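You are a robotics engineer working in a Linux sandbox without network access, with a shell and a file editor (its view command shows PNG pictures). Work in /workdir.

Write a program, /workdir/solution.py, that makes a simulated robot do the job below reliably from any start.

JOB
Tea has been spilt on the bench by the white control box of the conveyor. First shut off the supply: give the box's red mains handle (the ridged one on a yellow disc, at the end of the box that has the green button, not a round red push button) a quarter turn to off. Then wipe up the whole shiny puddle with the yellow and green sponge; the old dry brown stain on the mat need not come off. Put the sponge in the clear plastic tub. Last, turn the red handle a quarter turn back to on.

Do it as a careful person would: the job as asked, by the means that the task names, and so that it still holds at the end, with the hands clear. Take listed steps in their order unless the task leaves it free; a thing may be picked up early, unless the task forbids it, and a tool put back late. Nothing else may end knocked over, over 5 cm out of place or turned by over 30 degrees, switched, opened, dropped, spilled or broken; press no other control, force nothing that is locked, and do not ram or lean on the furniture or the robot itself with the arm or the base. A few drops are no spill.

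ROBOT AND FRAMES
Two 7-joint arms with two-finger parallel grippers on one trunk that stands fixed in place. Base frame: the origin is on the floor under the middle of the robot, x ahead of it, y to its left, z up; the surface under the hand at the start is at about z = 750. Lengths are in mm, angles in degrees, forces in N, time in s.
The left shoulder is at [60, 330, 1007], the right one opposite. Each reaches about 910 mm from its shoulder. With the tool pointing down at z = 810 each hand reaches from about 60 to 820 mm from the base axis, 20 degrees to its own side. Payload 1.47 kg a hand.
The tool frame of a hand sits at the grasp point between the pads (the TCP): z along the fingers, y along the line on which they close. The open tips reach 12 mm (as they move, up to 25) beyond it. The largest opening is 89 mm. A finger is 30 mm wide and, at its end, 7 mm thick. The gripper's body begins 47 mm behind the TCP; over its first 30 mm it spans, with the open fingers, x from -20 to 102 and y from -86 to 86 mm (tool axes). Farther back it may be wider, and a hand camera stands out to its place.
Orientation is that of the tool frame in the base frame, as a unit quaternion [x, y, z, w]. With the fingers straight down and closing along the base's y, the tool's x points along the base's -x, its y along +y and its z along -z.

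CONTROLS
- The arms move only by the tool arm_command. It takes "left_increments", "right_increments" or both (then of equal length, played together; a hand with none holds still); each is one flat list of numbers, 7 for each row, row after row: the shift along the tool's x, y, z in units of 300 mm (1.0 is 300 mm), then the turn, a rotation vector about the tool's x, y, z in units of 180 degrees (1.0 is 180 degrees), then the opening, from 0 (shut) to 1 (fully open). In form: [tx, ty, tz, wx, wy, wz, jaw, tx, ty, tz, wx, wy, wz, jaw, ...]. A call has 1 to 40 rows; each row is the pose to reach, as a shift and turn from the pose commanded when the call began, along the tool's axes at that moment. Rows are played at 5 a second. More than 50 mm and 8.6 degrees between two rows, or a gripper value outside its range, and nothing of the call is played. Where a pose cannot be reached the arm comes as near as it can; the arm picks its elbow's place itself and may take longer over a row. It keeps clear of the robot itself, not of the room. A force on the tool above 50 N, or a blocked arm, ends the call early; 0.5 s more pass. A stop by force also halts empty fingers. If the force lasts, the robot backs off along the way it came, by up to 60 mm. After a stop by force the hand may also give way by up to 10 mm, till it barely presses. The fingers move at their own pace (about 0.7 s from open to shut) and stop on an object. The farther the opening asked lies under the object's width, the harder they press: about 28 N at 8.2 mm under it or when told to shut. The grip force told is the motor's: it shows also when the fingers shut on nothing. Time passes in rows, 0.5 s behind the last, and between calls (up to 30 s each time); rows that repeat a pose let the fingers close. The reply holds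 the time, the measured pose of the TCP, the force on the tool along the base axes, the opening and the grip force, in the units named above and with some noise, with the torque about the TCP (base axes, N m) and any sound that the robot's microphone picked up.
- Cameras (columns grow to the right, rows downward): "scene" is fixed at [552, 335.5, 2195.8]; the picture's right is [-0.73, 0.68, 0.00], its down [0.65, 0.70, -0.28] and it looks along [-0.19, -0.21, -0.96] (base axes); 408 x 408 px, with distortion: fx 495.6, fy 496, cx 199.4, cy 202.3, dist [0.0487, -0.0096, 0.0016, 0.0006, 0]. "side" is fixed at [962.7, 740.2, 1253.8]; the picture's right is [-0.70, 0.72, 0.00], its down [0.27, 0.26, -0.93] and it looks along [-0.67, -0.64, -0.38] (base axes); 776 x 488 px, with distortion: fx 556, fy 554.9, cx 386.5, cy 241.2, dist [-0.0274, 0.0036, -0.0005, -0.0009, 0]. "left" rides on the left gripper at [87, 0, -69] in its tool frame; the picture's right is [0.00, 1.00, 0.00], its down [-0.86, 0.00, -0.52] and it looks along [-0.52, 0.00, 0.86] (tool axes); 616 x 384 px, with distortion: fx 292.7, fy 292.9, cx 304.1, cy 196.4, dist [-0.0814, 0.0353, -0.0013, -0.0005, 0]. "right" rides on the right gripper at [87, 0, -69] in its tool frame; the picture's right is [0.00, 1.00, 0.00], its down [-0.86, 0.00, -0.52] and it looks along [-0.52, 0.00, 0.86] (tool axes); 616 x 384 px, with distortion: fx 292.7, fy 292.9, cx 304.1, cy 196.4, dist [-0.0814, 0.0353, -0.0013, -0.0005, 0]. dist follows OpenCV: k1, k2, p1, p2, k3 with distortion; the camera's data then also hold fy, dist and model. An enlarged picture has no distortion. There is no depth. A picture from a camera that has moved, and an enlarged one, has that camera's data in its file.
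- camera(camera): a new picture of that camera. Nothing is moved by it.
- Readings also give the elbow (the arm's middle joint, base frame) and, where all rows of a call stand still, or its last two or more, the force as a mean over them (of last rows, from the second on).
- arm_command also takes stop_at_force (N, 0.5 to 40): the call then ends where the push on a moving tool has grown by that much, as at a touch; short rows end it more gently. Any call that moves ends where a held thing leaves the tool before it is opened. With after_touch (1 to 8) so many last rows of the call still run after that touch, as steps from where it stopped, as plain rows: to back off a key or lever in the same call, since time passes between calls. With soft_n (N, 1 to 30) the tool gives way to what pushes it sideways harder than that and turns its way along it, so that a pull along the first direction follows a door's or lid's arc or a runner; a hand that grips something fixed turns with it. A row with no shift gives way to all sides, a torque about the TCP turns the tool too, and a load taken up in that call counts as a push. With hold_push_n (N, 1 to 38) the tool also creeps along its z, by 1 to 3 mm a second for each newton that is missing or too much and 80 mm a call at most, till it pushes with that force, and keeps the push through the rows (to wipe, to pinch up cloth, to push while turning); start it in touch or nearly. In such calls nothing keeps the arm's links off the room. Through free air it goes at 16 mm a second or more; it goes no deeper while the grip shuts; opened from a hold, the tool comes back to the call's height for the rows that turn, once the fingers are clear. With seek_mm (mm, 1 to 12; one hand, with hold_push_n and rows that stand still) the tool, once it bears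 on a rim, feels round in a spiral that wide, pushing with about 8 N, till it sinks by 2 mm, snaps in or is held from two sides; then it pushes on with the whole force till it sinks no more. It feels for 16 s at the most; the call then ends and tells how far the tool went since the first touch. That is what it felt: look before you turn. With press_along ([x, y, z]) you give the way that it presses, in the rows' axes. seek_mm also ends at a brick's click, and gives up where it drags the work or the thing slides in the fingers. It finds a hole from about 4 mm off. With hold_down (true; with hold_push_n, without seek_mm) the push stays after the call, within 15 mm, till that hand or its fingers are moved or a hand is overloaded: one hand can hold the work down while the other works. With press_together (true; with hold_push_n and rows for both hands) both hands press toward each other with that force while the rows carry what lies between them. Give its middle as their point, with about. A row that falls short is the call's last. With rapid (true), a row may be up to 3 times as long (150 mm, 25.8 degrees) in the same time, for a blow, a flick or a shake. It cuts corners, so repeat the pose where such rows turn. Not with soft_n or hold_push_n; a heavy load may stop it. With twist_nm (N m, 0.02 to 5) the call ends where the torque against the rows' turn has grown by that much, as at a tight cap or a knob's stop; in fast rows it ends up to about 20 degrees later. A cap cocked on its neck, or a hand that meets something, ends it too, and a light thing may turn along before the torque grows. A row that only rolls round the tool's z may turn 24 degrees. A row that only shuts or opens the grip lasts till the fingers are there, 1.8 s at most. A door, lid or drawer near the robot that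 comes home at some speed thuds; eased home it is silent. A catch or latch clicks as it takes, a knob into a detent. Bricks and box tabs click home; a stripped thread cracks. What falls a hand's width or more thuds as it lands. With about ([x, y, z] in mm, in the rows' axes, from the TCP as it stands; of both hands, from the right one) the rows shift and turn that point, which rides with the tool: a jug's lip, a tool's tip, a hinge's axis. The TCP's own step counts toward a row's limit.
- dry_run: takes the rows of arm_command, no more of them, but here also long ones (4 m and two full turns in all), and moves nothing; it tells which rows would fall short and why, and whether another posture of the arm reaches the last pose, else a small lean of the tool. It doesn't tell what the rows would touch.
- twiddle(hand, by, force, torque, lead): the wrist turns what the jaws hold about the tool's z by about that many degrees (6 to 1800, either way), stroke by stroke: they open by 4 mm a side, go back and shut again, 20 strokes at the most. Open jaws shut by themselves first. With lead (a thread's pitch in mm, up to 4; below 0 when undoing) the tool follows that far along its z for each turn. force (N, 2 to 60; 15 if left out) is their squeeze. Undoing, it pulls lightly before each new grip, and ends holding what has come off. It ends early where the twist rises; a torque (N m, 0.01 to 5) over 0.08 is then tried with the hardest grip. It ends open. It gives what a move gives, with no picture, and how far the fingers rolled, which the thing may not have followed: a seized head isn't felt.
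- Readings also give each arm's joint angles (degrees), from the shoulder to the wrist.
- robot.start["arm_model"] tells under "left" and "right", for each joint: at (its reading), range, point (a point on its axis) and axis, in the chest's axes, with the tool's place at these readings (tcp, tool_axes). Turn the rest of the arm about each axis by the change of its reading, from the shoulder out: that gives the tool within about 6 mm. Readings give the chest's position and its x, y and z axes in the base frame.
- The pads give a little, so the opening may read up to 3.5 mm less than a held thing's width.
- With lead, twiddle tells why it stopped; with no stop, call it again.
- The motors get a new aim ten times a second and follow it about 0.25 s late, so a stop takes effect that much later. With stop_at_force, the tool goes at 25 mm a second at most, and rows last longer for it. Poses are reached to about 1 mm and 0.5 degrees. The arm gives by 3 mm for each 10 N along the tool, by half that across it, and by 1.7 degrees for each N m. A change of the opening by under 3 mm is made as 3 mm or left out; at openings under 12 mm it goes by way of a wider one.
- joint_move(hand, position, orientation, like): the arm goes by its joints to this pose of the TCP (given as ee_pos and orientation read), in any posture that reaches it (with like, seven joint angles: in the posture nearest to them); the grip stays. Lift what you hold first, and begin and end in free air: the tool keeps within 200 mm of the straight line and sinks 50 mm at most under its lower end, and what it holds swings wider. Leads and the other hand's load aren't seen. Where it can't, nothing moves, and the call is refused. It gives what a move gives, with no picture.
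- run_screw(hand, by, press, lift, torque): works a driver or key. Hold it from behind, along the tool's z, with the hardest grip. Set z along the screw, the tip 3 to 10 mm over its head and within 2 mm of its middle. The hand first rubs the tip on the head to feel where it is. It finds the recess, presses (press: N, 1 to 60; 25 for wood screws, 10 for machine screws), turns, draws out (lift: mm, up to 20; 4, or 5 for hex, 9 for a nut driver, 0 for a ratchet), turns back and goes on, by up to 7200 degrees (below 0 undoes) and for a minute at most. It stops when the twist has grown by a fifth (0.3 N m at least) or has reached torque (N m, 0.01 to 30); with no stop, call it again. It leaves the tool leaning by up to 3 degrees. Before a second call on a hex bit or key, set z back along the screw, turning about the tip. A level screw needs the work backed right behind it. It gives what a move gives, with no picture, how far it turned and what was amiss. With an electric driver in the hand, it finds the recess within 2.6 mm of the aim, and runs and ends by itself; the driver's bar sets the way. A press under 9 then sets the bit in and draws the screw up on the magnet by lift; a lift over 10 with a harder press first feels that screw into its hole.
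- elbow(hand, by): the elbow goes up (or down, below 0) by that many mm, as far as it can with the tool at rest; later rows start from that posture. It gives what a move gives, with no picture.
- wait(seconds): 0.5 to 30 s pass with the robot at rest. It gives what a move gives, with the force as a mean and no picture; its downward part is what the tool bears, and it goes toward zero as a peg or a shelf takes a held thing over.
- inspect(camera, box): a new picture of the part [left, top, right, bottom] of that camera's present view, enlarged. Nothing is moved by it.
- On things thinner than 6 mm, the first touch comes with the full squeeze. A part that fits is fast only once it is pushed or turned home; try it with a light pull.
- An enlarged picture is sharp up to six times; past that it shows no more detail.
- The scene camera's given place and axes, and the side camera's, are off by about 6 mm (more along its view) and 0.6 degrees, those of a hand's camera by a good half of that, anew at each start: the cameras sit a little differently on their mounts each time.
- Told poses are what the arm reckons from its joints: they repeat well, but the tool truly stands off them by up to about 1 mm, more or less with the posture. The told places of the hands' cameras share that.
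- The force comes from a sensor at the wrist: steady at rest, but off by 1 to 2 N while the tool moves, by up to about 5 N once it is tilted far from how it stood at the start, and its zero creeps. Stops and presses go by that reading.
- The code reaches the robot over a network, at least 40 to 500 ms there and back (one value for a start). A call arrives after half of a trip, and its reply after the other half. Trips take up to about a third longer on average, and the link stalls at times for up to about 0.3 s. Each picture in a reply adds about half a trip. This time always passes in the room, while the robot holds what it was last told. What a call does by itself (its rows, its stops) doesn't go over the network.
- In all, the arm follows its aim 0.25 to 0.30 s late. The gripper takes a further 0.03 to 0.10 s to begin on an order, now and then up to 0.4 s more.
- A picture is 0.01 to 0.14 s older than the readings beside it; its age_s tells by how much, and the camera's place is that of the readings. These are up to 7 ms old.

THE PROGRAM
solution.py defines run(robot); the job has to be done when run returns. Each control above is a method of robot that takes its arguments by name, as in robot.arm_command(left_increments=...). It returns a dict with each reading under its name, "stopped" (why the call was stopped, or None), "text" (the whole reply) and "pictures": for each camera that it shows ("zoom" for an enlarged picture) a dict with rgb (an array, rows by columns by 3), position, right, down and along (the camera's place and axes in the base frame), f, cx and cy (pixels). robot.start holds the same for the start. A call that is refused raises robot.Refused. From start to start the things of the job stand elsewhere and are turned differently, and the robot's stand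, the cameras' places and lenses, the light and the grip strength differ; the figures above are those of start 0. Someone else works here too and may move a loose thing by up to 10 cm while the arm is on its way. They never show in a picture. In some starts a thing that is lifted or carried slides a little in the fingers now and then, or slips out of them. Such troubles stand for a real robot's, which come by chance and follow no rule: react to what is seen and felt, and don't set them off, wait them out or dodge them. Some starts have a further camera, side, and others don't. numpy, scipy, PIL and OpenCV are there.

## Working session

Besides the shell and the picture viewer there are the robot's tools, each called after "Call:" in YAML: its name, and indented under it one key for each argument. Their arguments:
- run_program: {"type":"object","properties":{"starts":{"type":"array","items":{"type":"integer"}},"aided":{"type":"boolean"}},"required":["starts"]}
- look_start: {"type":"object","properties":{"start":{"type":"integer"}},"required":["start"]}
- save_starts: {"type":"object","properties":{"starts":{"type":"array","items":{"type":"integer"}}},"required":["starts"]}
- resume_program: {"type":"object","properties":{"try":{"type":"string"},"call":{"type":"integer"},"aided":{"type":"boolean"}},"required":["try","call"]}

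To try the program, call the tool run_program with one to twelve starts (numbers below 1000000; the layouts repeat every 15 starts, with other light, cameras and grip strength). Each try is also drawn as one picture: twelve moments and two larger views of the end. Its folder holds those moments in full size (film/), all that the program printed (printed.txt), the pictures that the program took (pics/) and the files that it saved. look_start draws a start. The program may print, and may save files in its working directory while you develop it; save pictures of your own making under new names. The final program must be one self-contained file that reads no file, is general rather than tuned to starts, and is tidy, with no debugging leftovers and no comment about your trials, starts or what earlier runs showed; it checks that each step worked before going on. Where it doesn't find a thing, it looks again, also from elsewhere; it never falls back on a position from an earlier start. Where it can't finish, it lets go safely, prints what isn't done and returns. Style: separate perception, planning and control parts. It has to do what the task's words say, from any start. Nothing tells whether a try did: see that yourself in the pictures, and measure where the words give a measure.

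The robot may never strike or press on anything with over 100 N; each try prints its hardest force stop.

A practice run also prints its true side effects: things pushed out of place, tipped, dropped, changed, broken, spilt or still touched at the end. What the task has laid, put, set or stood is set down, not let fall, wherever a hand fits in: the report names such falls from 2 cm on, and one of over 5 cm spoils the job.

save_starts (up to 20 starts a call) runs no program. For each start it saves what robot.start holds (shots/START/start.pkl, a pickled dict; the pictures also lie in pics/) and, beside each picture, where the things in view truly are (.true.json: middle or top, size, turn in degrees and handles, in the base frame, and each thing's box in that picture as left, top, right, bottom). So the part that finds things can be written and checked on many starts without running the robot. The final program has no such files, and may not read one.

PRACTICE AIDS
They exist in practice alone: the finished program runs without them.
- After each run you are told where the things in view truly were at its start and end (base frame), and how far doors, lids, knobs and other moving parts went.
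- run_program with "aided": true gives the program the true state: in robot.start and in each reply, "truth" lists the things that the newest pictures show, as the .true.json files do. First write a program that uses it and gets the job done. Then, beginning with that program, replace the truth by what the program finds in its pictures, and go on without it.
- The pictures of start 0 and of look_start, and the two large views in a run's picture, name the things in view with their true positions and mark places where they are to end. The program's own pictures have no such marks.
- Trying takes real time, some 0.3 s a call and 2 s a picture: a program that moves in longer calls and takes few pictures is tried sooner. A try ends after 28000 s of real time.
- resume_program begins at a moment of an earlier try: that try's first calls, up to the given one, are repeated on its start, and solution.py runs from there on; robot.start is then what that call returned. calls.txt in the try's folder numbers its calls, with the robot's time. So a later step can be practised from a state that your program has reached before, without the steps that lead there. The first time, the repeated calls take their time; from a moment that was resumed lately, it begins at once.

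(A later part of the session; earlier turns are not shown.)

View /workdir/view/g.png

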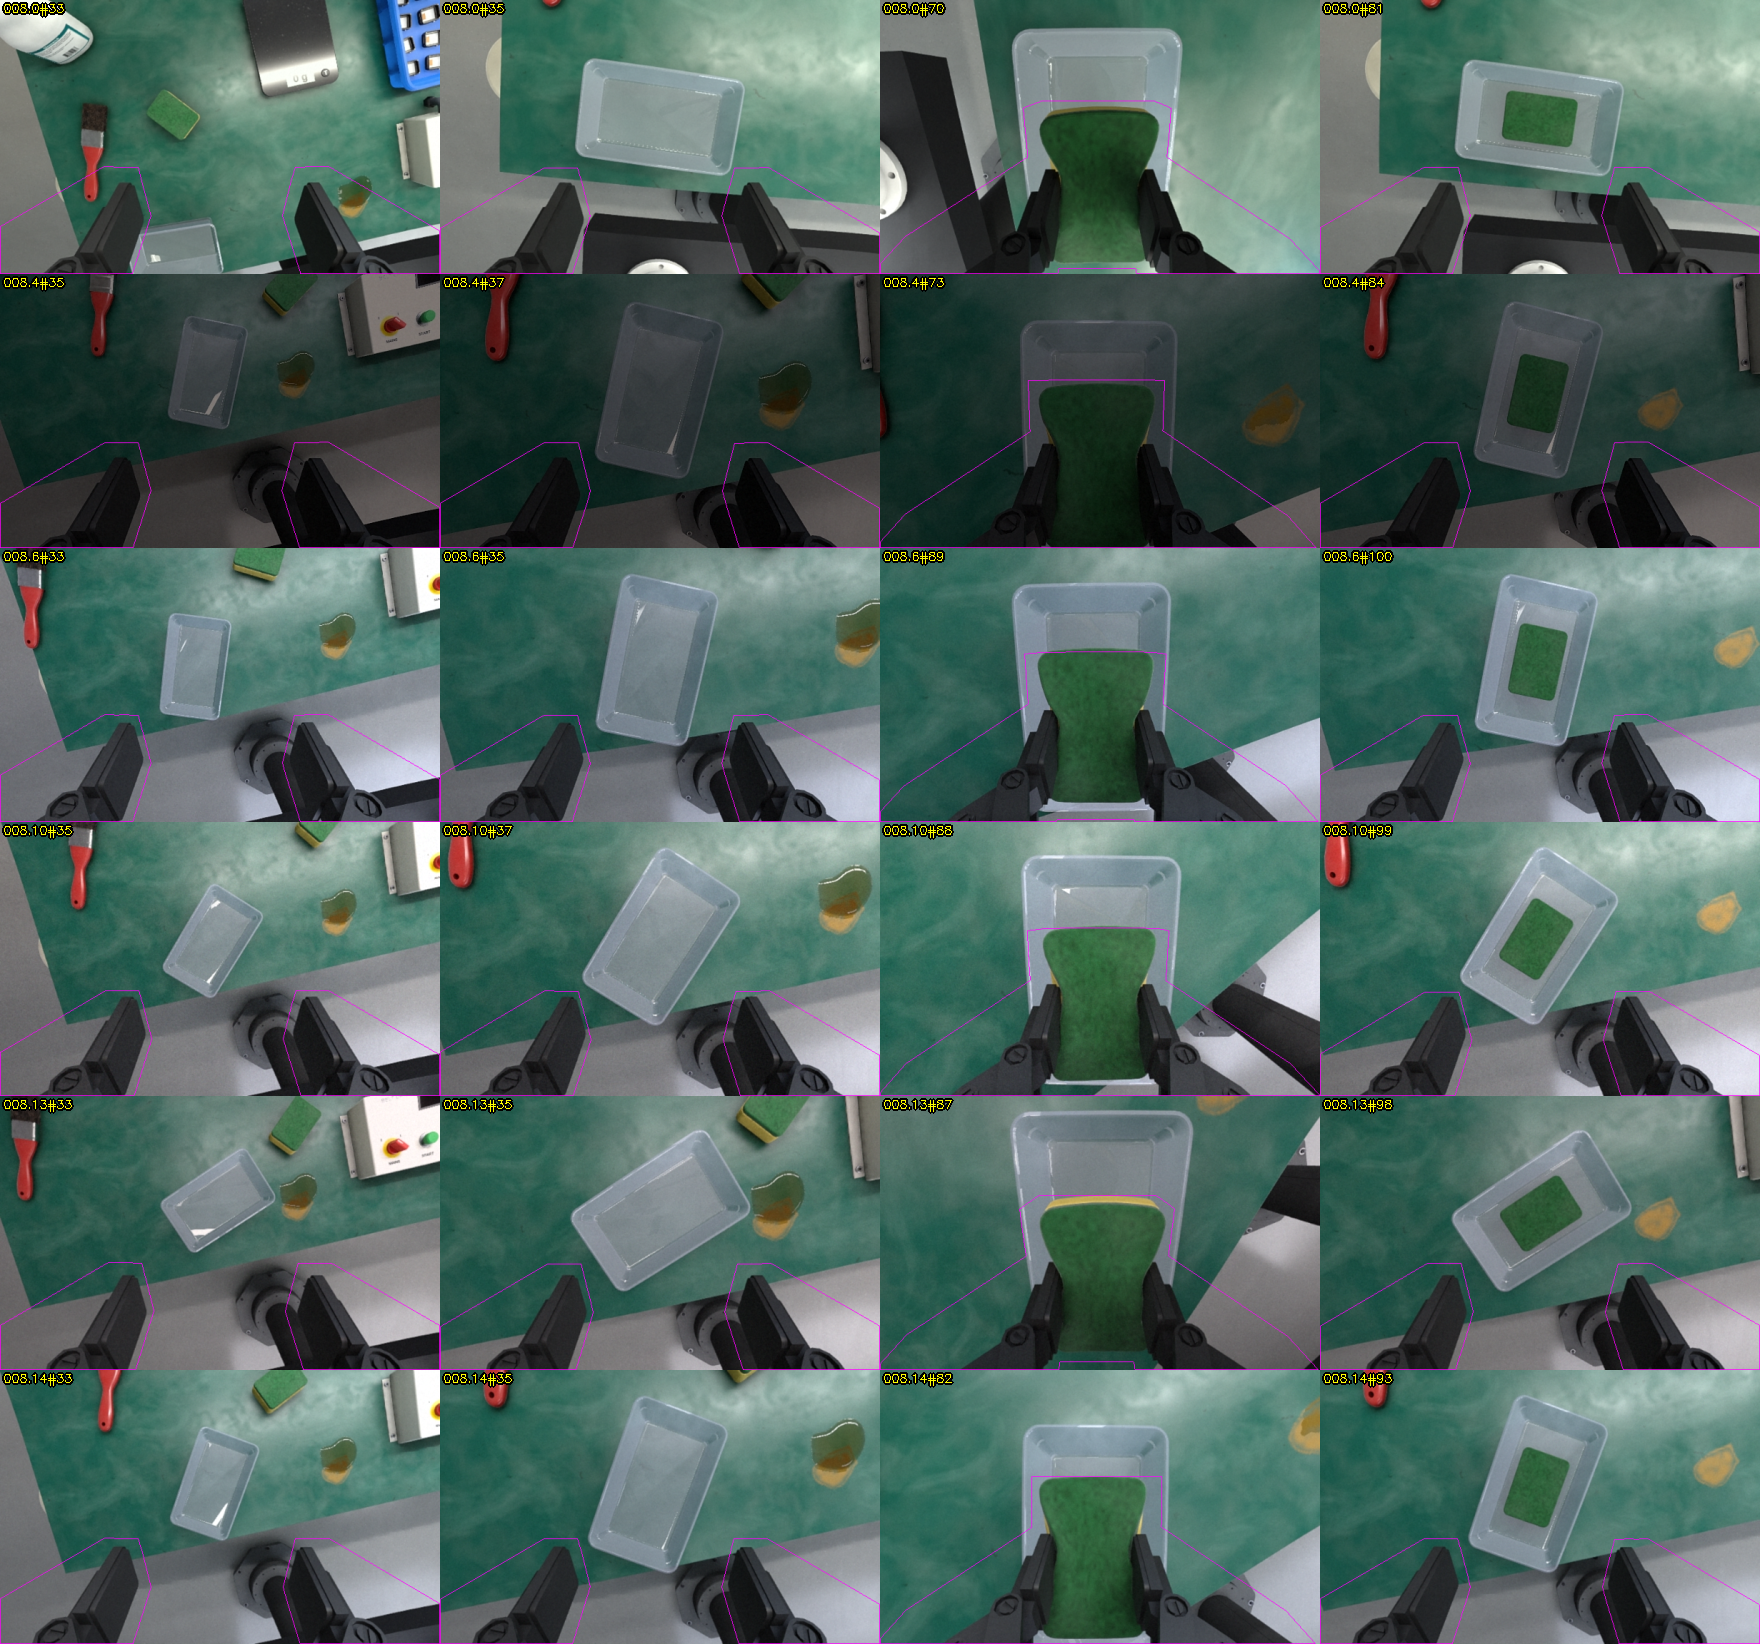

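```bash
cd /workdir && wc -l dev/*.py && cat dev/p1_core.py dev/p2a_view.py
```

```text
   45 dev/base.py
   18 dev/cam.py
   14 dev/grid.py
   15 dev/mont.py
  172 dev/p1_core.py
   57 dev/p2a_view.py
  258 dev/p3_plan.py
  161 dev/p4_control.py
  370 dev/p5_job.py
   46 dev/shim_log.py
   26 dev/shim_oracle.py
   32 dev/shots.py
   12 dev/summ.py
 1226 total
"""Turn the mains off, wipe up the tea, put the sponge in the tub, turn the mains on.

Parts: shared geometry, perception (pictures to things), planning (things to poses),
control (poses to robot calls) and the job that ties them together.
Lengths are in mm, angles in degrees, forces in N, all in the robot's base frame.
"""
from copy import copy
from dataclasses import dataclass, replace
from functools import lru_cache
from itertools import product

import cv2
import numpy as np
from scipy import ndimage, optimize
from scipy.spatial.transform import Rotation

# ======================================================================================
# Sizes and shared geometry
# ======================================================================================

BENCH_Z = 750.0
UP = np.array([0.0, 0.0, 1.0])

SPONGE_SIZE = (90.0, 60.0, 32.0)
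TUB_SIZE = (200.0, 122.0, 56.0)
TUB_FOOT = (174.0, 96.0)
TUB_FLOOR = 4.0

PANEL_Z = BENCH_Z + 55.0        # top of the control box
HUB_Z = PANEL_Z + 5.0           # the handle's ridge stands on a round hub
RIDGE_Z = PANEL_Z + 22.5
DISC_RADIUS = 20.0
BUTTON_SPACING = 65.0           # from the handle to the green button
ON, OFF = -45.0, 45.0           # the pointer's angle from the panel's upright direction

FULL_OPENING = 88.8
FINGER_HALF_WIDTH = 15.0
CAMERA_AT = np.array([87.0, 0.0, -69.0])
CAMERA_AXES = np.array([[0.0, 1.0, 0.0], [-0.856, 0.0, -0.517], [-0.517, 0.0, 0.856]])


class Failed(Exception):
    """A step that could not be done."""


class Slipped(Failed):
    """The sponge is no longer in the fingers."""


def unit(heading):
    return np.array([np.cos(np.radians(heading)), np.sin(np.radians(heading))])


def bearing(vector):
    return float(np.degrees(np.arctan2(vector[1], vector[0])))


def wrap(angle, period=360.0):
    return (angle + period / 2) % period - period / 2


def at_height(xy, z):
    xy = np.asarray(xy, float)
    return np.concatenate([xy, np.full(xy.shape[:-1] + (1,), float(z))], axis=-1)


def box_points(low, high, spacing=15.0):
    """A grid of points that fills an axis-aligned box."""
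    axes = [np.linspace(a, b, int(np.ceil(abs(b - a) / spacing)) + 1) for a, b in zip(low, high)]
    return np.stack(np.meshgrid(*axes), axis=-1).reshape(-1, len(axes))


@dataclass(frozen=True)
class Pose:
    """A tool pose: the camera's side faces `heading`, and the fingers lean that way by `tilt`."""
    pos: np.ndarray
    heading: float
    tilt: float

    @property
    def rot(self):
        ahead, left = at_height(unit(self.heading), 0), at_height(unit(self.heading + 90), 0)
        cos, sin = unit(self.tilt)
        return np.column_stack([cos * ahead + sin * UP, -left, sin * ahead - cos * UP])

    def carry(self, points):
        """Points of the tool frame, in the base frame."""
        return self.pos + points @ self.rot.T

    def moved(self, shift):
        return replace(self, pos=self.pos + shift)

    def no_lower_than(self, z):
        return self.moved(UP * max(0.0, z - self.pos[2]))

    def towards(self, other, share):
        return Pose(self.pos + share * (other.pos - self.pos),
                    self.heading + share * (other.heading - self.heading),
                    self.tilt + share * (other.tilt - self.tilt))


@dataclass(frozen=True)
class Block:
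    """An upright box that stands on the bench, with its length along `heading`."""
    centre: np.ndarray
    heading: float
    size: tuple

    @property
    def top(self):
        return BENCH_Z + self.size[2]

    @property
    def axes(self):
        return np.array([unit(self.heading), unit(self.heading + 90)])

    def footprint(self, margin=0.0, spacing=10.0):
        half = np.array(self.size[:2]) / 2 + margin
        return self.centre + box_points(-half, half, spacing) @ self.axes

    def outside(self, points):
        """How far points lie outside the footprint; below zero inside it."""
        local = (points[..., :2] - self.centre) @ self.axes.T
        return (np.abs(local) - np.array(self.size[:2]) / 2).max(axis=-1)

    def gap(self, points):
        return np.maximum(self.outside(points), points[..., 2] - self.top)

    def agrees_with(self, other, distance, angle):
        return (np.linalg.norm(self.centre - other.centre) < distance
                and abs(wrap(self.heading - other.heading, 180)) < angle)


@dataclass(frozen=True)
class Switch:
    """The mains handle: its axis, and the direction in which the panel's lettering stands."""
    centre: np.ndarray
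    upright: float

    def blocks(self):
        """The control box and its row of controls."""
        axes = np.array([unit(self.upright), unit(self.upright + 90)])
        return [Block(self.centre + np.array([35, -120]) @ axes, self.upright, (165, 355, 55)),
                Block(self.centre + np.array([35, -130]) @ axes, self.upright, (120, 300, 95))]


def tip_reach(opening):
    """How far the fingertips stand beyond the TCP."""
    return float(np.interp(opening, [0, 30, 50, 60, 70, FULL_OPENING],
                           [25.0, 25.3, 23.1, 21.4, 18.9, 12.5]))


@lru_cache(maxsize=None)
def finger_points(opening):
    """The two fingers with their links, as points of the tool frame."""
    tip, inner = tip_reach(opening), opening / 2
    pad = box_points((-15, inner, tip - 36), (15, inner + 10, tip), 10)
    knuckle = box_points((-15, inner, tip - 50), (15, inner + 24, tip - 40), 12)
    link = box_points((-15, inner, tip - 72), (15, inner + 42, tip - 52), 14)
    finger = np.vstack([pad, knuckle, link])
    return finger, finger * [1, -1, 1]


@lru_cache(maxsize=None)
def hand_points(opening):
    """Fingers, camera, gripper body and wrist, as points of the tool frame."""
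    return np.vstack([*finger_points(opening),
                      box_points((60, -20, -85), (104, 20, -47), 20),
                      box_points((-20, -50, -77), (20, 50, -47), 20),
                      box_points((-42, -55, -250), (42, 55, -80), 28)])


# ======================================================================================
# Perception
# ======================================================================================

class View:
    """A picture with its camera, and the part of it that the robot's own hand leaves free."""

    def __init__(self, picture):
        self.rgb = np.asarray(picture["rgb"])
        self.origin = np.array(picture["position"], float)
        self.axes = np.array([picture["right"], picture["down"], picture["along"]], float)
        self.focal = np.array([picture["f"], picture.get("fy", picture["f"])], float)
        self.middle = np.array([picture["cx"], picture["cy"]], float)
        self.distortion = np.array(picture.get("dist", np.zeros(5)), float)
        self.free = np.ones(self.rgb.shape[:2], np.uint8)

    def project(self, points):
        """The pixels of base-frame points."""
        local = (points - self.origin) @ self.axes.T
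        x, y = np.moveaxis(np.clip(local[..., :2] / np.maximum(local[..., 2:], 1.0), -2, 2), -1, 0)
        k1, k2, p1, p2, k3 = self.distortion
        r2 = x * x + y * y
        limited = np.minimum(r2, 2.0)
        radial = 1 + limited * (k1 + limited * (k2 + limited * k3))
        bent = [x * radial + 2 * p1 * x * y + p2 * (r2 + 2 * x * x),
                y * radial + 2 * p2 * x * y + p1 * (r2 + 2 * y * y)]
        return np.stack(bent, axis=-1) * self.focal + self.middle

    def hide(self, pose, opening, grip=None):
        """Mark what the fingers, and the sponge between them, cover."""
        parts = list(finger_points(round(opening))) + ([grip.sponge_points()] if grip else [])
        for part in parts:
            for slop in product((-4, 4), (-4, 4), (2,)):
                pixels = self.project(pose.carry(part + slop)).astype(np.int32)
                cv2.fillConvexPoly(self.free, cv2.convexHull(pixels), 0)

    def from_pose(self, pose, opening, grip):
        """The same camera as it would stand with the tool at another pose."""
        other = copy(self)
        other.origin, other.axes = pose.carry(CAMERA_AT), CAMERA_AXES @ pose.rot.T
        other.free = np.ones_like(self.free)
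        other.hide(pose, opening, grip)
        return other

    def shows(self, points):
        """For each point, whether it lies in the free part of the picture."""
        columns, rows = np.moveaxis(np.round(self.project(points)).astype(int), -1, 0)
        height, width = self.free.shape
        inside = (rows >= 2) & (rows < height - 2) & (columns >= 2) & (columns < width - 2)
        return inside & (self.free[rows.clip(0, height - 1), columns.clip(0, width - 1)] > 0)

    def box_round(self, point, zoom):
        size = np.array(self.free.shape[::-1])
        corner = np.clip(self.project(point) - size / zoom / 2, 0, size - size / zoom)
        return [int(n) for n in (*corner, *(corner + size / zoom))]
```

```bash
cd /workdir && cat dev/p5_job.py
```

```text
# ======================================================================================
# The job
# ======================================================================================

SURVEY_SPOTS = ((620, 200), (400, 220), (650, 0), (820, 200), (600, 450), (400, 0), (800, -50))
HANDLE_OPENING = 30.0
WIPE_PUSH = 5.0


class Job:
    """The steps of the job, with what is known of the things so far."""

    def __init__(self, robot):
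        self.arms = {hand: Arm(robot, hand) for hand in ("left", "right")}
        self.switcher, self.wiper = self.arms["right"], self.arms["left"]
        self.switch = self.sponge = self.tub = self.spill = None
        self.surveys = []

    # ---- moving about ------------------------------------------------------------------

    @staticmethod
    def parking(arm):
        return Pose(arm.reach.shoulder + [300, np.sign(arm.reach.shoulder[1]) * 70, 60], 0.0, 0.0)

    def park(self, arm):
        if not arm.is_at(self.parking(arm), 20, 10):
            arm.travel(self.parking(arm))

    def send(self, arm, pose):
        """Take an empty hand to a pose, with the other arm out of its way."""
        for other in self.arms.values():
            if other is not arm:
                self.park(other)
        arm.travel(pose)

    def carry(self, arm, pose):
        arm.move(*plan_carry(arm.pose, pose, arm.grip, self.obstacles()))

    def obstacles(self):
        return self.switch.blocks() + ([self.tub] if self.tub else [])

    # ---- looking -----------------------------------------------------------------------

    def view_of(self, arm, xy, distance):
        pose = plan_view(arm.reach, at_height(xy, BENCH_Z), distance)
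        if pose is None:
            raise Failed("a place on the bench is too far off to look at")
        self.send(arm, pose)
        arm.set_opening(FULL_OPENING)
        return arm.look()

    def locate(self, arm, name, finder, last=None):
        """Find a thing from close above: where it was last seen, else after a survey."""
        side = np.array([1, np.sign(arm.reach.shoulder[1])])
        for spot in (None, *SURVEY_SPOTS):
            if spot is None:
                guess = last
            else:
                self.surveys.append(self.view_of(arm, spot * side, 460))
                guess = finder(self.surveys[-1])
            for _ in range(3):
                if guess is None:
                    break
                thing = finder(self.view_of(arm, guess.centre, 310))
                if thing and np.linalg.norm(thing.centre - guess.centre) < 40:
                    return thing
                guess = thing
        raise Failed(f"the {name} was not found")

    def locate_tub(self):
        self.tub = self.locate(self.wiper, "tub", find_tub, self.tub)

    def locate_sponge(self):
        self.sponge = self.locate(self.wiper, "sponge", find_sponge, self.sponge)

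    def locate_spill(self):
        """Find the spill beside the box, and with it whatever stain it touches."""
        def finder(view):
            return find_spill(view, self.switch, [self.tub, self.sponge])

        guess = finder(self.surveys[-1])
        self.spill = self.locate(self.wiper, "puddle", finder, guess).points

    # ---- the mains handle --------------------------------------------------------------

    def handle_view(self, heading):
        arm, target = self.switcher, at_height(self.switch.centre, PANEL_Z)
        pose = plan_view(arm.reach, target, 200, heading)
        if pose is None:
            raise Failed("the mains handle is too far off")
        self.send(arm, pose)
        return arm.look(zoom=2.2, at=target)

    def locate_handle(self):
        """Find the handle's axis from two sides, so that the camera's own offset cancels."""
        arm = self.switcher
        self.switch = self.locate(arm, "mains handle", find_switch, self.switch)
        equations, sightings = [], []
        for turn in (-45, 45):
            heading = arm.reach.outward(self.switch.centre) + turn
            centre = disc_centre(self.handle_view(heading), self.switch)
            if centre is None:
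                return
            equations.append(np.column_stack([np.eye(2), unit(heading), unit(heading + 90)]))
            sightings.append(centre)
        centre = np.linalg.solve(np.vstack(equations), np.concatenate(sightings))[:2]
        self.switch = replace(self.switch, centre=centre)

    def pointer(self):
        for turn in (0, 30, -30):
            view = self.handle_view(self.switcher.reach.outward(self.switch.centre) + turn)
            pointer = read_pointer(view, self.switch)
            if pointer is not None:
                return pointer
        raise Failed("the handle's pointer could not be read")

    def turn_handle(self, pointer, goal):
        arm = self.switcher
        start, end = plan_turn(arm.reach, self.switch, pointer, goal)
        above = start.moved(35 * UP)
        self.send(arm, above)
        arm.set_opening(HANDLE_OPENING)
        arm.move(above)
        if arm.feel(start, 5.0):
            arm.move(arm.pose.moved(3 * UP))
        if arm.pose.pos[2] < start.pos[2] + 8:
            before = arm.force
            arm.set_opening(0.0)
            if 4 < arm.width < 16:
                arm.ease(before)
                arm.twist(start.towards(end, 0.5))
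                arm.ease(before)
                arm.twist(end)
        arm.set_opening(HANDLE_OPENING)
        arm.move(arm.pose.moved(40 * UP))
        arm.set_opening(FULL_OPENING)

    def set_mains(self, position):
        for attempt in range(4):
            if self.switch is None or attempt > 1:
                self.locate_handle()
            pointer, goal = self.pointer(), self.switch.upright + position
            if abs(wrap(pointer - goal)) < 7:
                return
            if attempt < 3:
                self.turn_handle(pointer, goal)
        raise Failed("the mains handle did not turn")

    # ---- taking the sponge -------------------------------------------------------------

    def grasp(self, arm, pick, replan):
        """Close the hand on the sponge, unless a last look finds it gone; tell whether it holds."""
        self.send(arm, pick.hover)
        arm.set_opening(FULL_OPENING)
        planned, self.sponge = self.sponge, find_sponge(arm.look())
        if self.sponge is None:
            self.sponge = planned
            return False
        pick = replan() if self.sponge.agrees_with(planned, 20, 15) else None
        if pick is None or abs(pick.pose.heading - arm.pose.heading) > 25:
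            return False
        arm.set_opening(pick.opening)
        arm.move(pick.pose.moved(35 * UP))
        blocked = arm.feel(pick.pose, 4.0) and arm.pose.pos[2] > pick.pose.pos[2] + 5
        if not blocked:
            arm.look()
            arm.set_opening(SPONGE_GRIP)
            if arm.is_gripping:
                arm.grip = pick.grip
                return True
            arm.set_opening(pick.opening)
        arm.move(pick.hover)
        return False

    def set_down(self, arm, pose, opening):
        """Lower the sponge until it stands, and leave it; tell whether it came down far enough."""
        start = arm.pose
        arm.feel(pose.moved(-10 * UP), 3.0)
        if arm.pose.pos[2] > pose.pos[2] + 18:
            arm.move(start)
            return False
        arm.let_go(opening)
        arm.move(arm.pose.moved(RIM_CARRY * UP))
        return True

    def fetch(self, grips):
        """Bring a sponge that lies far off or awkwardly to where it can be taken properly."""
        obstacles = self.obstacles()
        reaches = {hand: arm.reach for hand, arm in self.arms.items()}
        hand, pick = plan_fetching_pick(reaches, self.sponge, obstacles)
        if pick is None:
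            return self.draw_nearer(reaches, obstacles)
        arm, bare = self.arms[hand], BareBench(self.surveys, self.sponge, self.spill)
        spot = plan_handy_spot(
            arm.reach, pick.grip, self.sponge, bare.covers,
            lambda sponge: plan_working_pick(self.wiper.reach, sponge, grips, obstacles, 35),
            obstacles)
        if spot is None:
            raise Failed("there is no bare spot to bring the sponge to")

        def replan():
            return plan_fetching_pick({hand: arm.reach}, self.sponge, obstacles)[1]

        if self.grasp(arm, pick, replan):
            pose = arm.grip.pose(spot.centre, spot.heading)
            self.carry(arm, pose.moved(20 * UP))
            self.sponge = spot
            if not self.set_down(arm, pose, FULL_OPENING):
                raise Failed("the sponge could not be set down")

    def draw_nearer(self, reaches, obstacles):
        hand, start, end = plan_hook(reaches, self.sponge, obstacles)
        if hand is None:
            raise Failed("the sponge is out of reach")
        arm = self.arms[hand]
        self.send(arm, start.moved(45 * UP - 25 * start.rot[:, 2]))
        arm.set_opening(HOOK_OPENING)
        arm.move(start.moved(22 * UP))
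        arm.feel(start, 5.0)
        arm.feel(end.no_lower_than(arm.pose.pos[2]), 12.0)
        arm.move(arm.pose.moved(50 * UP))

    def take_sponge(self):
        arm = self.wiper
        for _ in range(8):
            self.locate_sponge()
            grips = working_grips(arm.reach, self.sponge, self.spill, self.tub, self.obstacles())
            if not grips:
                raise Failed("the puddle or the tub is out of reach")

            def replan(slack=5.0):
                obstacles = [block for block in self.obstacles()
                             if block.outside(self.sponge.centre) > 0]
                return plan_working_pick(arm.reach, self.sponge, grips, obstacles, slack)

            pick = replan(slack=10.0)
            if pick is None:
                self.fetch(grips)
            elif self.grasp(arm, pick, replan):
                return
        raise Failed("the sponge could not be taken")

    def with_sponge(self, step, trouble):
        """Repeat a step until it reports success, taking the sponge up again when it is lost."""
        for _ in range(6):
            try:
                if self.wiper.grip is None:
                    self.take_sponge()
                if step():
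                    return
            except Slipped as slip:
                print(f"{slip}; taking it again")
                self.recover()
        raise Failed(trouble)

    def recover(self):
        """Draw the hands up after a slip, and see where the tub now stands."""
        for arm in self.arms.values():
            if arm.opening == SPONGE_GRIP:
                self.sponge = replace(self.sponge, centre=arm.pose.pos[:2])
                arm.set_opening(SPONGE_RELEASE)
                arm.move(arm.raised(arm.pose))
        self.locate_tub()

    # ---- wiping ------------------------------------------------------------------------

    def loaded_view(self, targets):
        """A picture of some points, taken past the sponge in the hand."""
        arm, camera = self.wiper, self.surveys[-1]

        def sees(pose, points):
            return camera.from_pose(pose, SPONGE_GRIP, arm.grip).shows(points).all()

        pose = plan_loaded_view(arm.reach, arm.grip, targets, sees, self.obstacles())
        if pose is None:
            raise Failed("there is no clear view with the sponge in the hand")
        self.carry(arm, pose)
        return arm.look()

    def wipe(self):
        """Wipe to and fro over the spill; tell whether it is all gone."""
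        arm = self.wiper
        strokes, _ = plan_wipe(arm.reach, arm.grip, self.spill, self.obstacles())
        if not strokes:
            raise Failed("the puddle is out of reach")
        course = [pose for start, end in strokes for pose in (end, start, end)]
        self.carry(arm, course[0].moved(20 * UP))
        arm.rest()
        bias = arm.force[2]
        arm.feel(course[0].moved(-8 * UP), 3.0)
        arm.rub([course[0]] + 2 * course, max(WIPE_PUSH + bias, 1.0))
        arm.move(arm.pose.moved(LOW_CARRY * UP))
        view = self.loaded_view(at_height(self.spill, BENCH_Z))
        return not is_wet(view, self.spill)

    def wipe_up(self):
        self.locate_tub()
        self.sponge = find_sponge(self.surveys[-1])
        self.locate_spill()
        self.with_sponge(self.wipe, "the puddle is not all wiped up")
        self.spill = None

    # ---- putting the sponge away -------------------------------------------------------

    def hover_over_tub(self):
        """Hold the sponge over the tub as it stands now; give the pose in it, if there is one."""
        arm = self.wiper
        for _ in range(5):
            pose = plan_place(arm.reach, arm.grip, self.tub)
            if pose is None:
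                return None
            self.carry(arm, pose.moved(RIM_CARRY * UP))
            tub = find_tub(arm.look())
            for shift in ((0, 0, 110), (0, 90, 110), (0, -90, 110), (-60, 0, 200)):
                if tub is None:
                    arm.move(arm.raised(pose.moved(RIM_CARRY * UP + shift)))
                    tub = find_tub(arm.look())
            if tub is None:
                break
            stayed, self.tub = tub.agrees_with(self.tub, 10, 5), tub
            if stayed:
                return plan_place(arm.reach, arm.grip, tub)
        raise Failed("the tub was not found again")

    def stow(self):
        """Set the sponge down in the tub; tell whether it lies there."""
        arm = self.wiper
        pose = self.hover_over_tub()
        if pose is None:
            raise Failed("the tub is out of reach")
        arm.move(pose.moved(RIM_CARRY * UP))
        if not self.set_down(arm, pose, SPONGE_RELEASE):
            return False
        self.sponge = replace(self.sponge, centre=self.tub.centre)
        self.locate_sponge()
        self.locate_tub()
        return self.tub.outside(self.sponge.footprint()).max() < 0

    def put_away(self):
        self.with_sponge(self.stow, "the sponge is not in the tub")

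    # ---- the end -----------------------------------------------------------------------

    def stand_clear(self):
        """Lay down whatever is held, and take both hands away."""
        for arm in self.arms.values():
            try:
                if arm.grip:
                    arm.feel(replace(arm.pose, pos=at_height(arm.pose.pos[:2], BENCH_Z + 25)), 3.0)
                    arm.let_go(SPONGE_RELEASE)
                elif arm.opening < HANDLE_OPENING:
                    arm.let_go(HANDLE_OPENING)
                self.park(arm)
            except (Failed, arm.robot.Refused) as error:
                print(f"the {arm.hand} hand could not be parked: {error}")


def run(robot):
    job = Job(robot)
    steps = [("turn the mains off", lambda: job.set_mains(OFF)),
             ("wipe up the puddle", job.wipe_up),
             ("put the sponge in the tub", job.put_away),
             ("turn the mains back on", lambda: job.set_mains(ON))]
    try:
        while steps:
            steps[0][1]()
            print(f"done: {steps.pop(0)[0]}")
    except (Failed, robot.Refused) as error:
        print(f"{error}; not done: {', '.join(name for name, _ in steps)}")
    job.stand_clear()
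```

```bash
cd /workdir && cat dev/p3_plan.py dev/p4_control.py
```

```text
# ======================================================================================
# Planning
# ======================================================================================

SPONGE_GRIP = 44.0              # opening asked round the sponge
SPONGE_RELEASE = 68.0
WORKING_TILTS = (15, 10, 20, 5, 25, 0, 30)      # leans fit for wiping and the tub, best first
FETCHING_TILTS = (20, 30, 40, 50, 55, 60)
WIPE_MARGIN = 12.0              # the sponge's edge passes the spill's by this much
LOW_CARRY = 28.0                # lift of a carried sponge over the bench
RIM_CARRY = TUB_SIZE[2] + 22.0  # and over the tub's rim


class Reach:
    """What one arm can reach, from its model."""

    def __init__(self, model, chest):
        points = np.array(model["point"], float)
        shoulder, elbow, wrist = points[1], points[3], points[5]
        self.shoulder = np.array(chest, float) + shoulder
        self.length = np.linalg.norm(elbow - shoulder) + np.linalg.norm(wrist - elbow)
        hand = np.array(model["tcp"]) - wrist
        self.hand_along = hand @ np.array(model["tool_axes"])[2]
        self.hand_across = np.sqrt(hand @ hand - self.hand_along ** 2)

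    def slack(self, pose):
        """By how much the arm is short of being stretched at this pose."""
        line = pose.pos - self.shoulder
        along = line @ pose.rot[:, 2]
        across = np.sqrt(max(line @ line - along ** 2, 0.0))
        return self.length - np.hypot(along - self.hand_along, across - self.hand_across)

    def outward(self, xy):
        return bearing(xy[:2] - self.shoulder[:2])

    def headings_along(self, xy, axis):
        """The headings along a line that suit the wrist, the more outward one first."""
        outward = self.outward(xy)
        turns = sorted((wrap(axis - outward), wrap(axis + 180 - outward)), key=abs)
        return [outward + turn for turn in turns if abs(turn) <= 115]


@dataclass(frozen=True)
class Grip:
    """How the hand holds the sponge: its lean, and how far behind the sponge's middle."""
    tilt: float
    setback: float = 0.0
    size: tuple = SPONGE_SIZE

    def pose(self, centre, heading, lift=0.0):
        """The tool's pose with the sponge at `centre`, `lift` over the bench."""
        cos, sin = unit(self.tilt)
        tip = tip_reach(SPONGE_GRIP)
        heel = self.size[2] - 21.0 - 3.0 * sin
        height = heel + tip * cos + FINGER_HALF_WIDTH * sin
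        behind = self.setback + (tip - 10.0) * sin
        return Pose(at_height(centre - behind * unit(heading), BENCH_Z + height + lift),
                    heading, self.tilt)

    def sponge_points(self):
        """The held sponge, as points of the tool frame."""
        pose = self.pose(np.zeros(2), 0.0)
        length, width, height = self.size
        points = box_points((-length / 2, -width / 2, BENCH_Z),
                            (length / 2, width / 2, BENCH_Z + height), 11)
        return (points - pose.pos) @ pose.rot

    def points(self):
        return np.vstack([hand_points(SPONGE_GRIP), self.sponge_points()])


@dataclass(frozen=True)
class Pick:
    """A way to take the sponge."""
    grip: Grip
    pose: Pose
    opening: float

    @property
    def hover(self):
        return self.pose.moved(60 * UP - 35 * self.pose.rot[:, 2])


def clearance(points, obstacles):
    return min((block.gap(points).min() for block in obstacles), default=np.inf)


def path_clearance(start, end, points, obstacles):
    steps = int(np.linalg.norm(end.pos - start.pos) / 15 + abs(end.heading - start.heading) / 10)
    return min(clearance(start.towards(end, share).carry(points), obstacles)
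               for share in np.linspace(0, 1, steps + 2))


def plan_view(reach, target, distance, heading=None):
    """A pose from which the hand's camera looks at a point, from as nearly above as it can."""
    heading = reach.outward(target) if heading is None else heading
    for slant in range(0, 60, 5):
        cos, sin = unit(slant)
        camera = target + distance * at_height(-sin * unit(heading), cos)
        pose = Pose(camera, heading, 25.0 + slant * 0.8)
        pose = pose.moved(-pose.rot @ CAMERA_AT).no_lower_than(BENCH_Z + 150)
        if reach.slack(pose) > 15:
            return pose
    return None


def plan_turn(reach, switch, pointer, goal):
    """The tool's poses at the start and the end of the handle's turn."""
    turn = wrap(goal - pointer)
    heading = reach.headings_along(switch.centre, pointer + turn / 2)[0] - turn / 2
    start = Pose(at_height(switch.centre, HUB_Z + 4.0 + tip_reach(10)), heading, 0.0)
    return start, replace(start, heading=heading + turn)


def plan_pick(reach, sponge, grip, obstacles, skew=0.0, slack=10.0):
    """Take the sponge across its width with this grip, if the hand gets there."""
    for axis in reach.headings_along(sponge.centre, sponge.heading):
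        heading = axis - skew * np.sign(axis - reach.outward(sponge.centre))
        shift = grip.setback * (unit(heading) - unit(axis))
        pose = grip.pose(sponge.centre + shift, heading)
        if reach.slack(pose) < slack:
            continue
        for opening in (FULL_OPENING,) if skew else (FULL_OPENING, sponge.size[1] + 14):
            if clearance(pose.carry(hand_points(opening)), obstacles) > 5:
                return Pick(grip, pose, opening)
    return None


def plan_place(reach, grip, tub):
    """The pose that stands the sponge in the middle of the tub, along its length."""
    for shift in (0.0, 25.0):
        for heading in reach.headings_along(tub.centre, tub.heading):
            pose = grip.pose(tub.centre - shift * unit(heading), heading, TUB_FLOOR)
            if min(reach.slack(pose), reach.slack(pose.moved(RIM_CARRY * UP))) > 8:
                return pose
    return None


def plan_wipe(reach, grip, spill, obstacles):
    """Sideways strokes over the spill, as pairs of end poses, and the share that they cover."""
    body = grip.points()
    body = body[grip.pose(np.zeros(2), 0.0).carry(body)[:, 2] < BENCH_Z + 110]
    half = np.array(grip.size[:2]) / 2 - WIPE_MARGIN
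    best, best_share = [], 0.0
    for turn in (0, 15, -15, 30, -30, 50, -50, 70, -70, 90, -90):
        heading = reach.outward(spill.mean(axis=0)) + turn
        axes = np.array([unit(heading), unit(heading + 90)])
        local = spill @ axes.T
        low, high = local.min(axis=0), local.max(axis=0)
        spread = max((high[0] - low[0]) / 2 - half[0], 8.0)
        lanes = (low[0] + high[0]) / 2 + np.linspace(-spread, spread, int(spread / 25) + 2)
        stations = np.arange(low[1] - 15, high[1] + 20, 5.0)
        strokes, covered = [], np.zeros(len(spill), bool)
        for lane in lanes:
            poses = [grip.pose(np.array([lane, station]) @ axes, heading) for station in stations]
            free = [reach.slack(pose) > 8 and clearance(pose.carry(body), obstacles) > 8
                    for pose in poses]
            runs, count = ndimage.label(free)
            if not count:
                continue
            first, last = np.flatnonzero(runs == np.bincount(runs[runs > 0]).argmax())[[0, -1]]
            strokes.append((poses[first], poses[last]))
            covered |= ((np.abs(local[:, 0] - lane) <= half[0] + 0.5)
                        & (local[:, 1] >= stations[first] - half[1])
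                        & (local[:, 1] <= stations[last] + half[1]))
        if covered.mean() > best_share:
            best, best_share = strokes, covered.mean()
        if covered.all():
            break
    return best, best_share


def working_grips(reach, sponge, spill, tub, obstacles):
    """The grips with which the rest of the job can be done, best first."""
    grips = [Grip(tilt, size=sponge.size) for tilt in WORKING_TILTS]
    grips = [grip for grip in grips if plan_place(reach, grip, tub)]
    if spill is None:
        return grips
    shares = [plan_wipe(reach, grip, spill, obstacles)[1] for grip in grips]
    return [grip for grip, share in zip(grips, shares) if share > 0 and share == max(shares)]


def plan_working_pick(reach, sponge, grips, obstacles, slack=10.0):
    picks = (plan_pick(reach, sponge, grip, obstacles, slack=slack) for grip in grips)
    return next((pick for pick in picks if pick), None)


def plan_fetching_pick(reaches, sponge, obstacles):
    """Any hand's grip on a sponge that lies far off or awkwardly: (hand, pick)."""
    for slack, skew, setback in product((12, 3), (0, 10, 20), (0, 12, 24)):
        for (hand, reach), tilt in product(reaches.items(), FETCHING_TILTS):
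            grip = Grip(tilt, setback, sponge.size)
            pick = plan_pick(reach, sponge, grip, obstacles, skew, slack)
            if pick:
                return hand, pick
    return None, None


def plan_handy_spot(reach, grip, sponge, is_free, is_handy, obstacles):
    """The nearest bare spot to lay the sponge where it can be taken properly."""
    shifts = box_points((-300, -300), (300, 300), 20)
    body = np.vstack([hand_points(FULL_OPENING), grip.sponge_points()])
    for shift in sorted(shifts, key=np.linalg.norm):
        centre = sponge.centre + shift
        for turn in (0, 20, -20, 40, -40):
            spot = Block(centre, reach.outward(centre) + turn, sponge.size)
            pose = grip.pose(centre, spot.heading)
            if (reach.slack(pose) > 15 and is_free(spot.footprint(margin=20))
                    and clearance(pose.carry(body), obstacles) > 15 and is_handy(spot)):
                return spot
    return None


HOOK_OPENING = 25.0


def plan_hook(reaches, sponge, obstacles):
    """Fingertips behind the sponge's far side, to draw it nearer: (hand, start, end)."""
    for (hand, reach), tilt in product(reaches.items(), (45, 50, 55, 60)):
        heading = reach.headings_along(sponge.centre, sponge.heading + 90)[0]
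        heel = at_height(sponge.centre + (sponge.size[1] / 2 + 7) * unit(heading), sponge.top - 13)
        start = Pose(heel, heading, tilt)
        start = start.moved(-start.rot @ [-FINGER_HALF_WIDTH, 0, tip_reach(HOOK_OPENING)])
        if reach.slack(start) < 3:
            continue
        load = (at_height(sponge.footprint(), BENCH_Z + 10) - start.pos) @ start.rot
        body = np.vstack([hand_points(HOOK_OPENING), load])
        for length in (80, 60, 40):
            end = start.moved(at_height(-length * unit(heading), 0))
            if path_clearance(start, end, body, obstacles) > 5:
                return hand, start, end
    return None, None, None


def plan_carry(start, end, grip, obstacles):
    """Waypoints that take the held sponge from one pose to another, no higher than needed."""
    body, floor = grip.points(), grip.pose(np.zeros(2), 0.0).pos[2]
    for lift in (LOW_CARRY, RIM_CARRY, RIM_CARRY + 45):
        first, last = start.no_lower_than(floor + lift), end.no_lower_than(floor + lift)
        if path_clearance(first, last, body, obstacles) > 15:
            break
    return [first, last, end]


def plan_loaded_view(reach, grip, targets, sees, obstacles):
    """A low pose beside the targets from which the camera sees them past the held sponge."""
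    middle = targets[:, :2].mean(axis=0)
    body = grip.points()
    for lift, distance in product((55, RIM_CARRY, 110, 150), (100, 120, 140)):
        for side, turn in product((90, 60, 30, 0, -60), (0, 25, -25, 50, -50)):
            centre = middle + distance * unit(side)
            pose = grip.pose(centre, reach.outward(centre) + turn, lift)
            if (reach.slack(pose) > 10 and sees(pose, targets)
                    and clearance(pose.carry(body), obstacles) > 15):
                return pose
    return None


# ======================================================================================
# Control
# ======================================================================================

TRAVEL_Z = BENCH_Z + 150.0      # an empty hand clears the box and the tub at this height
ROWS_PER_CALL = 20
ROW_TURN = 7.5


class Arm:
    """One arm with its gripper and camera."""

    def __init__(self, robot, hand):
        self.robot, self.hand, self.reading = robot, hand, robot.start
        model = robot.start["arm_model"][hand]
        self.reach = Reach(model, robot.start["chest position"])
        self.opening = float(self._read("gripper_width"))
        self.grip = None
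        # Headings are counted through the middle of the last joint's range, never across its ends.
        self._heading = (self.reach.outward(self._read("ee_pos"))
                         + model["at"][6] * model["axis"][6][2])

    def _read(self, name):
        return np.array(self.reading[f"{self.hand}_{name}"], float)

    @property
    def _rot(self):
        return Rotation.from_quat(self._read("orientation")).as_matrix()

    @property
    def pose(self):
        rot = self._rot
        heading = self._heading + wrap(bearing(rot[:, 1]) + 90 - self._heading)
        tilt = bearing([-rot[2, 2], rot[:2, 2] @ unit(heading)])
        return Pose(self._read("ee_pos"), heading, tilt)

    @property
    def force(self):
        return self._read("contact_force")

    @property
    def width(self):
        return float(self._read("gripper_width"))

    @property
    def is_gripping(self):
        return self.width > self.opening + 0.7 and self._read("gripper_force") > 1.5

    def _rows(self, poses):
        pos, rot = self._read("ee_pos"), self._rot
        jaw = min(self.opening / FULL_OPENING, 1.0)
        return [float(number) for pose in poses for number in
                (*((pose.pos - pos) @ rot / 300),
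                 *(Rotation.from_matrix(rot.T @ pose.rot).as_rotvec() / np.pi), jaw)]

    def _play(self, poses, **options):
        """Play poses as rows, and tell whether a stop ended them early."""
        for first in range(0, len(poses), ROWS_PER_CALL):
            rows = self._rows(poses[first:first + ROWS_PER_CALL])
            self.reading = self.robot.arm_command(**{f"{self.hand}_increments": rows}, **options)
            self._heading = self.pose.heading
            if self.grip and not self.is_gripping:
                self.grip = None
                raise Slipped("the sponge slipped out of the fingers")
            if self.reading["stopped"]:
                return True
        return False

    def _path(self, waypoints, step, turn=ROW_TURN):
        poses, last = [], self.pose
        for pose in waypoints:
            angle = np.hypot(pose.heading - last.heading, pose.tilt - last.tilt)
            count = int(max(np.linalg.norm(pose.pos - last.pos) / step, angle / turn)) + 1
            poses += [last.towards(pose, (row + 1) / count) for row in range(count)]
            last = pose
        return poses

    def is_at(self, pose, distance=3.0, angle=2.0):
        turn = np.degrees(Rotation.from_matrix(self._rot.T @ pose.rot).magnitude())
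        return np.linalg.norm(self.pose.pos - pose.pos) < distance and turn < angle

    def move(self, *waypoints):
        """Go through free air, and make sure of arriving."""
        step = 25.0 if self.grip else 40.0
        for _ in range(3):
            if self._play(self._path(waypoints, step)):
                raise Failed(f"the {self.hand} arm was stopped on its way")
            if self.is_at(waypoints[-1]):
                return
            waypoints = waypoints[-1:]
        raise Failed(f"the {self.hand} hand does not reach its goal")

    def travel(self, pose):
        """Take the empty hand to a pose, over everything on the bench."""
        start = self.pose
        if np.linalg.norm((pose.pos - start.pos)[:2]) < 15 and abs(pose.heading - start.heading) < 15:
            self.move(pose)
        else:
            self.move(self.raised(start), self.raised(pose), pose)

    def raised(self, pose):
        """A pose at travelling height, drawn in where the arm would be stretched."""
        raised = pose.no_lower_than(TRAVEL_Z)
        inward = at_height(-unit(self.reach.outward(pose.pos)), 0)
        return raised.moved(inward * max(0.0, 10.0 - self.reach.slack(raised)))

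    def feel(self, pose, force):
        """Go slowly towards a pose until something pushes back; tell whether something did."""
        self.rest()
        before = self.force
        for _ in range(4):
            if not self._play(self._path([pose], step=5.0), stop_at_force=force):
                return False
            self.rest()
            if np.linalg.norm(self.force - before) > 0.3 * force:
                break
        return True

    def rest(self):
        self._play([self.pose] * 2)

    def set_opening(self, opening):
        if abs(opening - self.opening) > 1:
            self.opening = opening
            self.rest()

    def let_go(self, opening):
        self.grip = None
        self.set_opening(opening)

    def ease(self, unloaded):
        """Give way to the sideways push of a fixed thing in the fingers."""
        for _ in range(3):
            push = at_height((self.force - unloaded)[:2], 0)
            if np.linalg.norm(push) < 3:
                return
            self._play([self.pose.moved(np.clip(0.15 * push, -2, 2))] * 2)

    def twist(self, pose):
        """Turn a held handle about the tool's axis, short of forcing it."""
        goal = replace(self.pose, heading=pose.heading)
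        self._play(self._path([goal], step=5.0, turn=5.0), twist_nm=1.2)

    def rub(self, waypoints, push):
        """Slide along the bench through waypoints while pressing down on it."""
        for pose in waypoints:
            level = replace(pose, pos=at_height(pose.pos[:2], self.pose.pos[2]))
            if self._play(self._path([level], step=10.0), hold_push_n=float(push),
                          press_along=[float(n) for n in -UP @ self._rot]):
                raise Failed("the sponge was stopped while wiping")

    def look(self, zoom=1.0, at=None):
        """A picture of the hand's camera, whole or enlarged round a point."""
        view = View(self.robot.camera(camera=self.hand)["pictures"][self.hand])
        if at is not None:
            reply = self.robot.inspect(camera=self.hand, box=view.box_round(at, zoom))
            view = View(reply["pictures"]["zoom"])
        view.hide(self.pose, self.width, self.grip)
        return view
```

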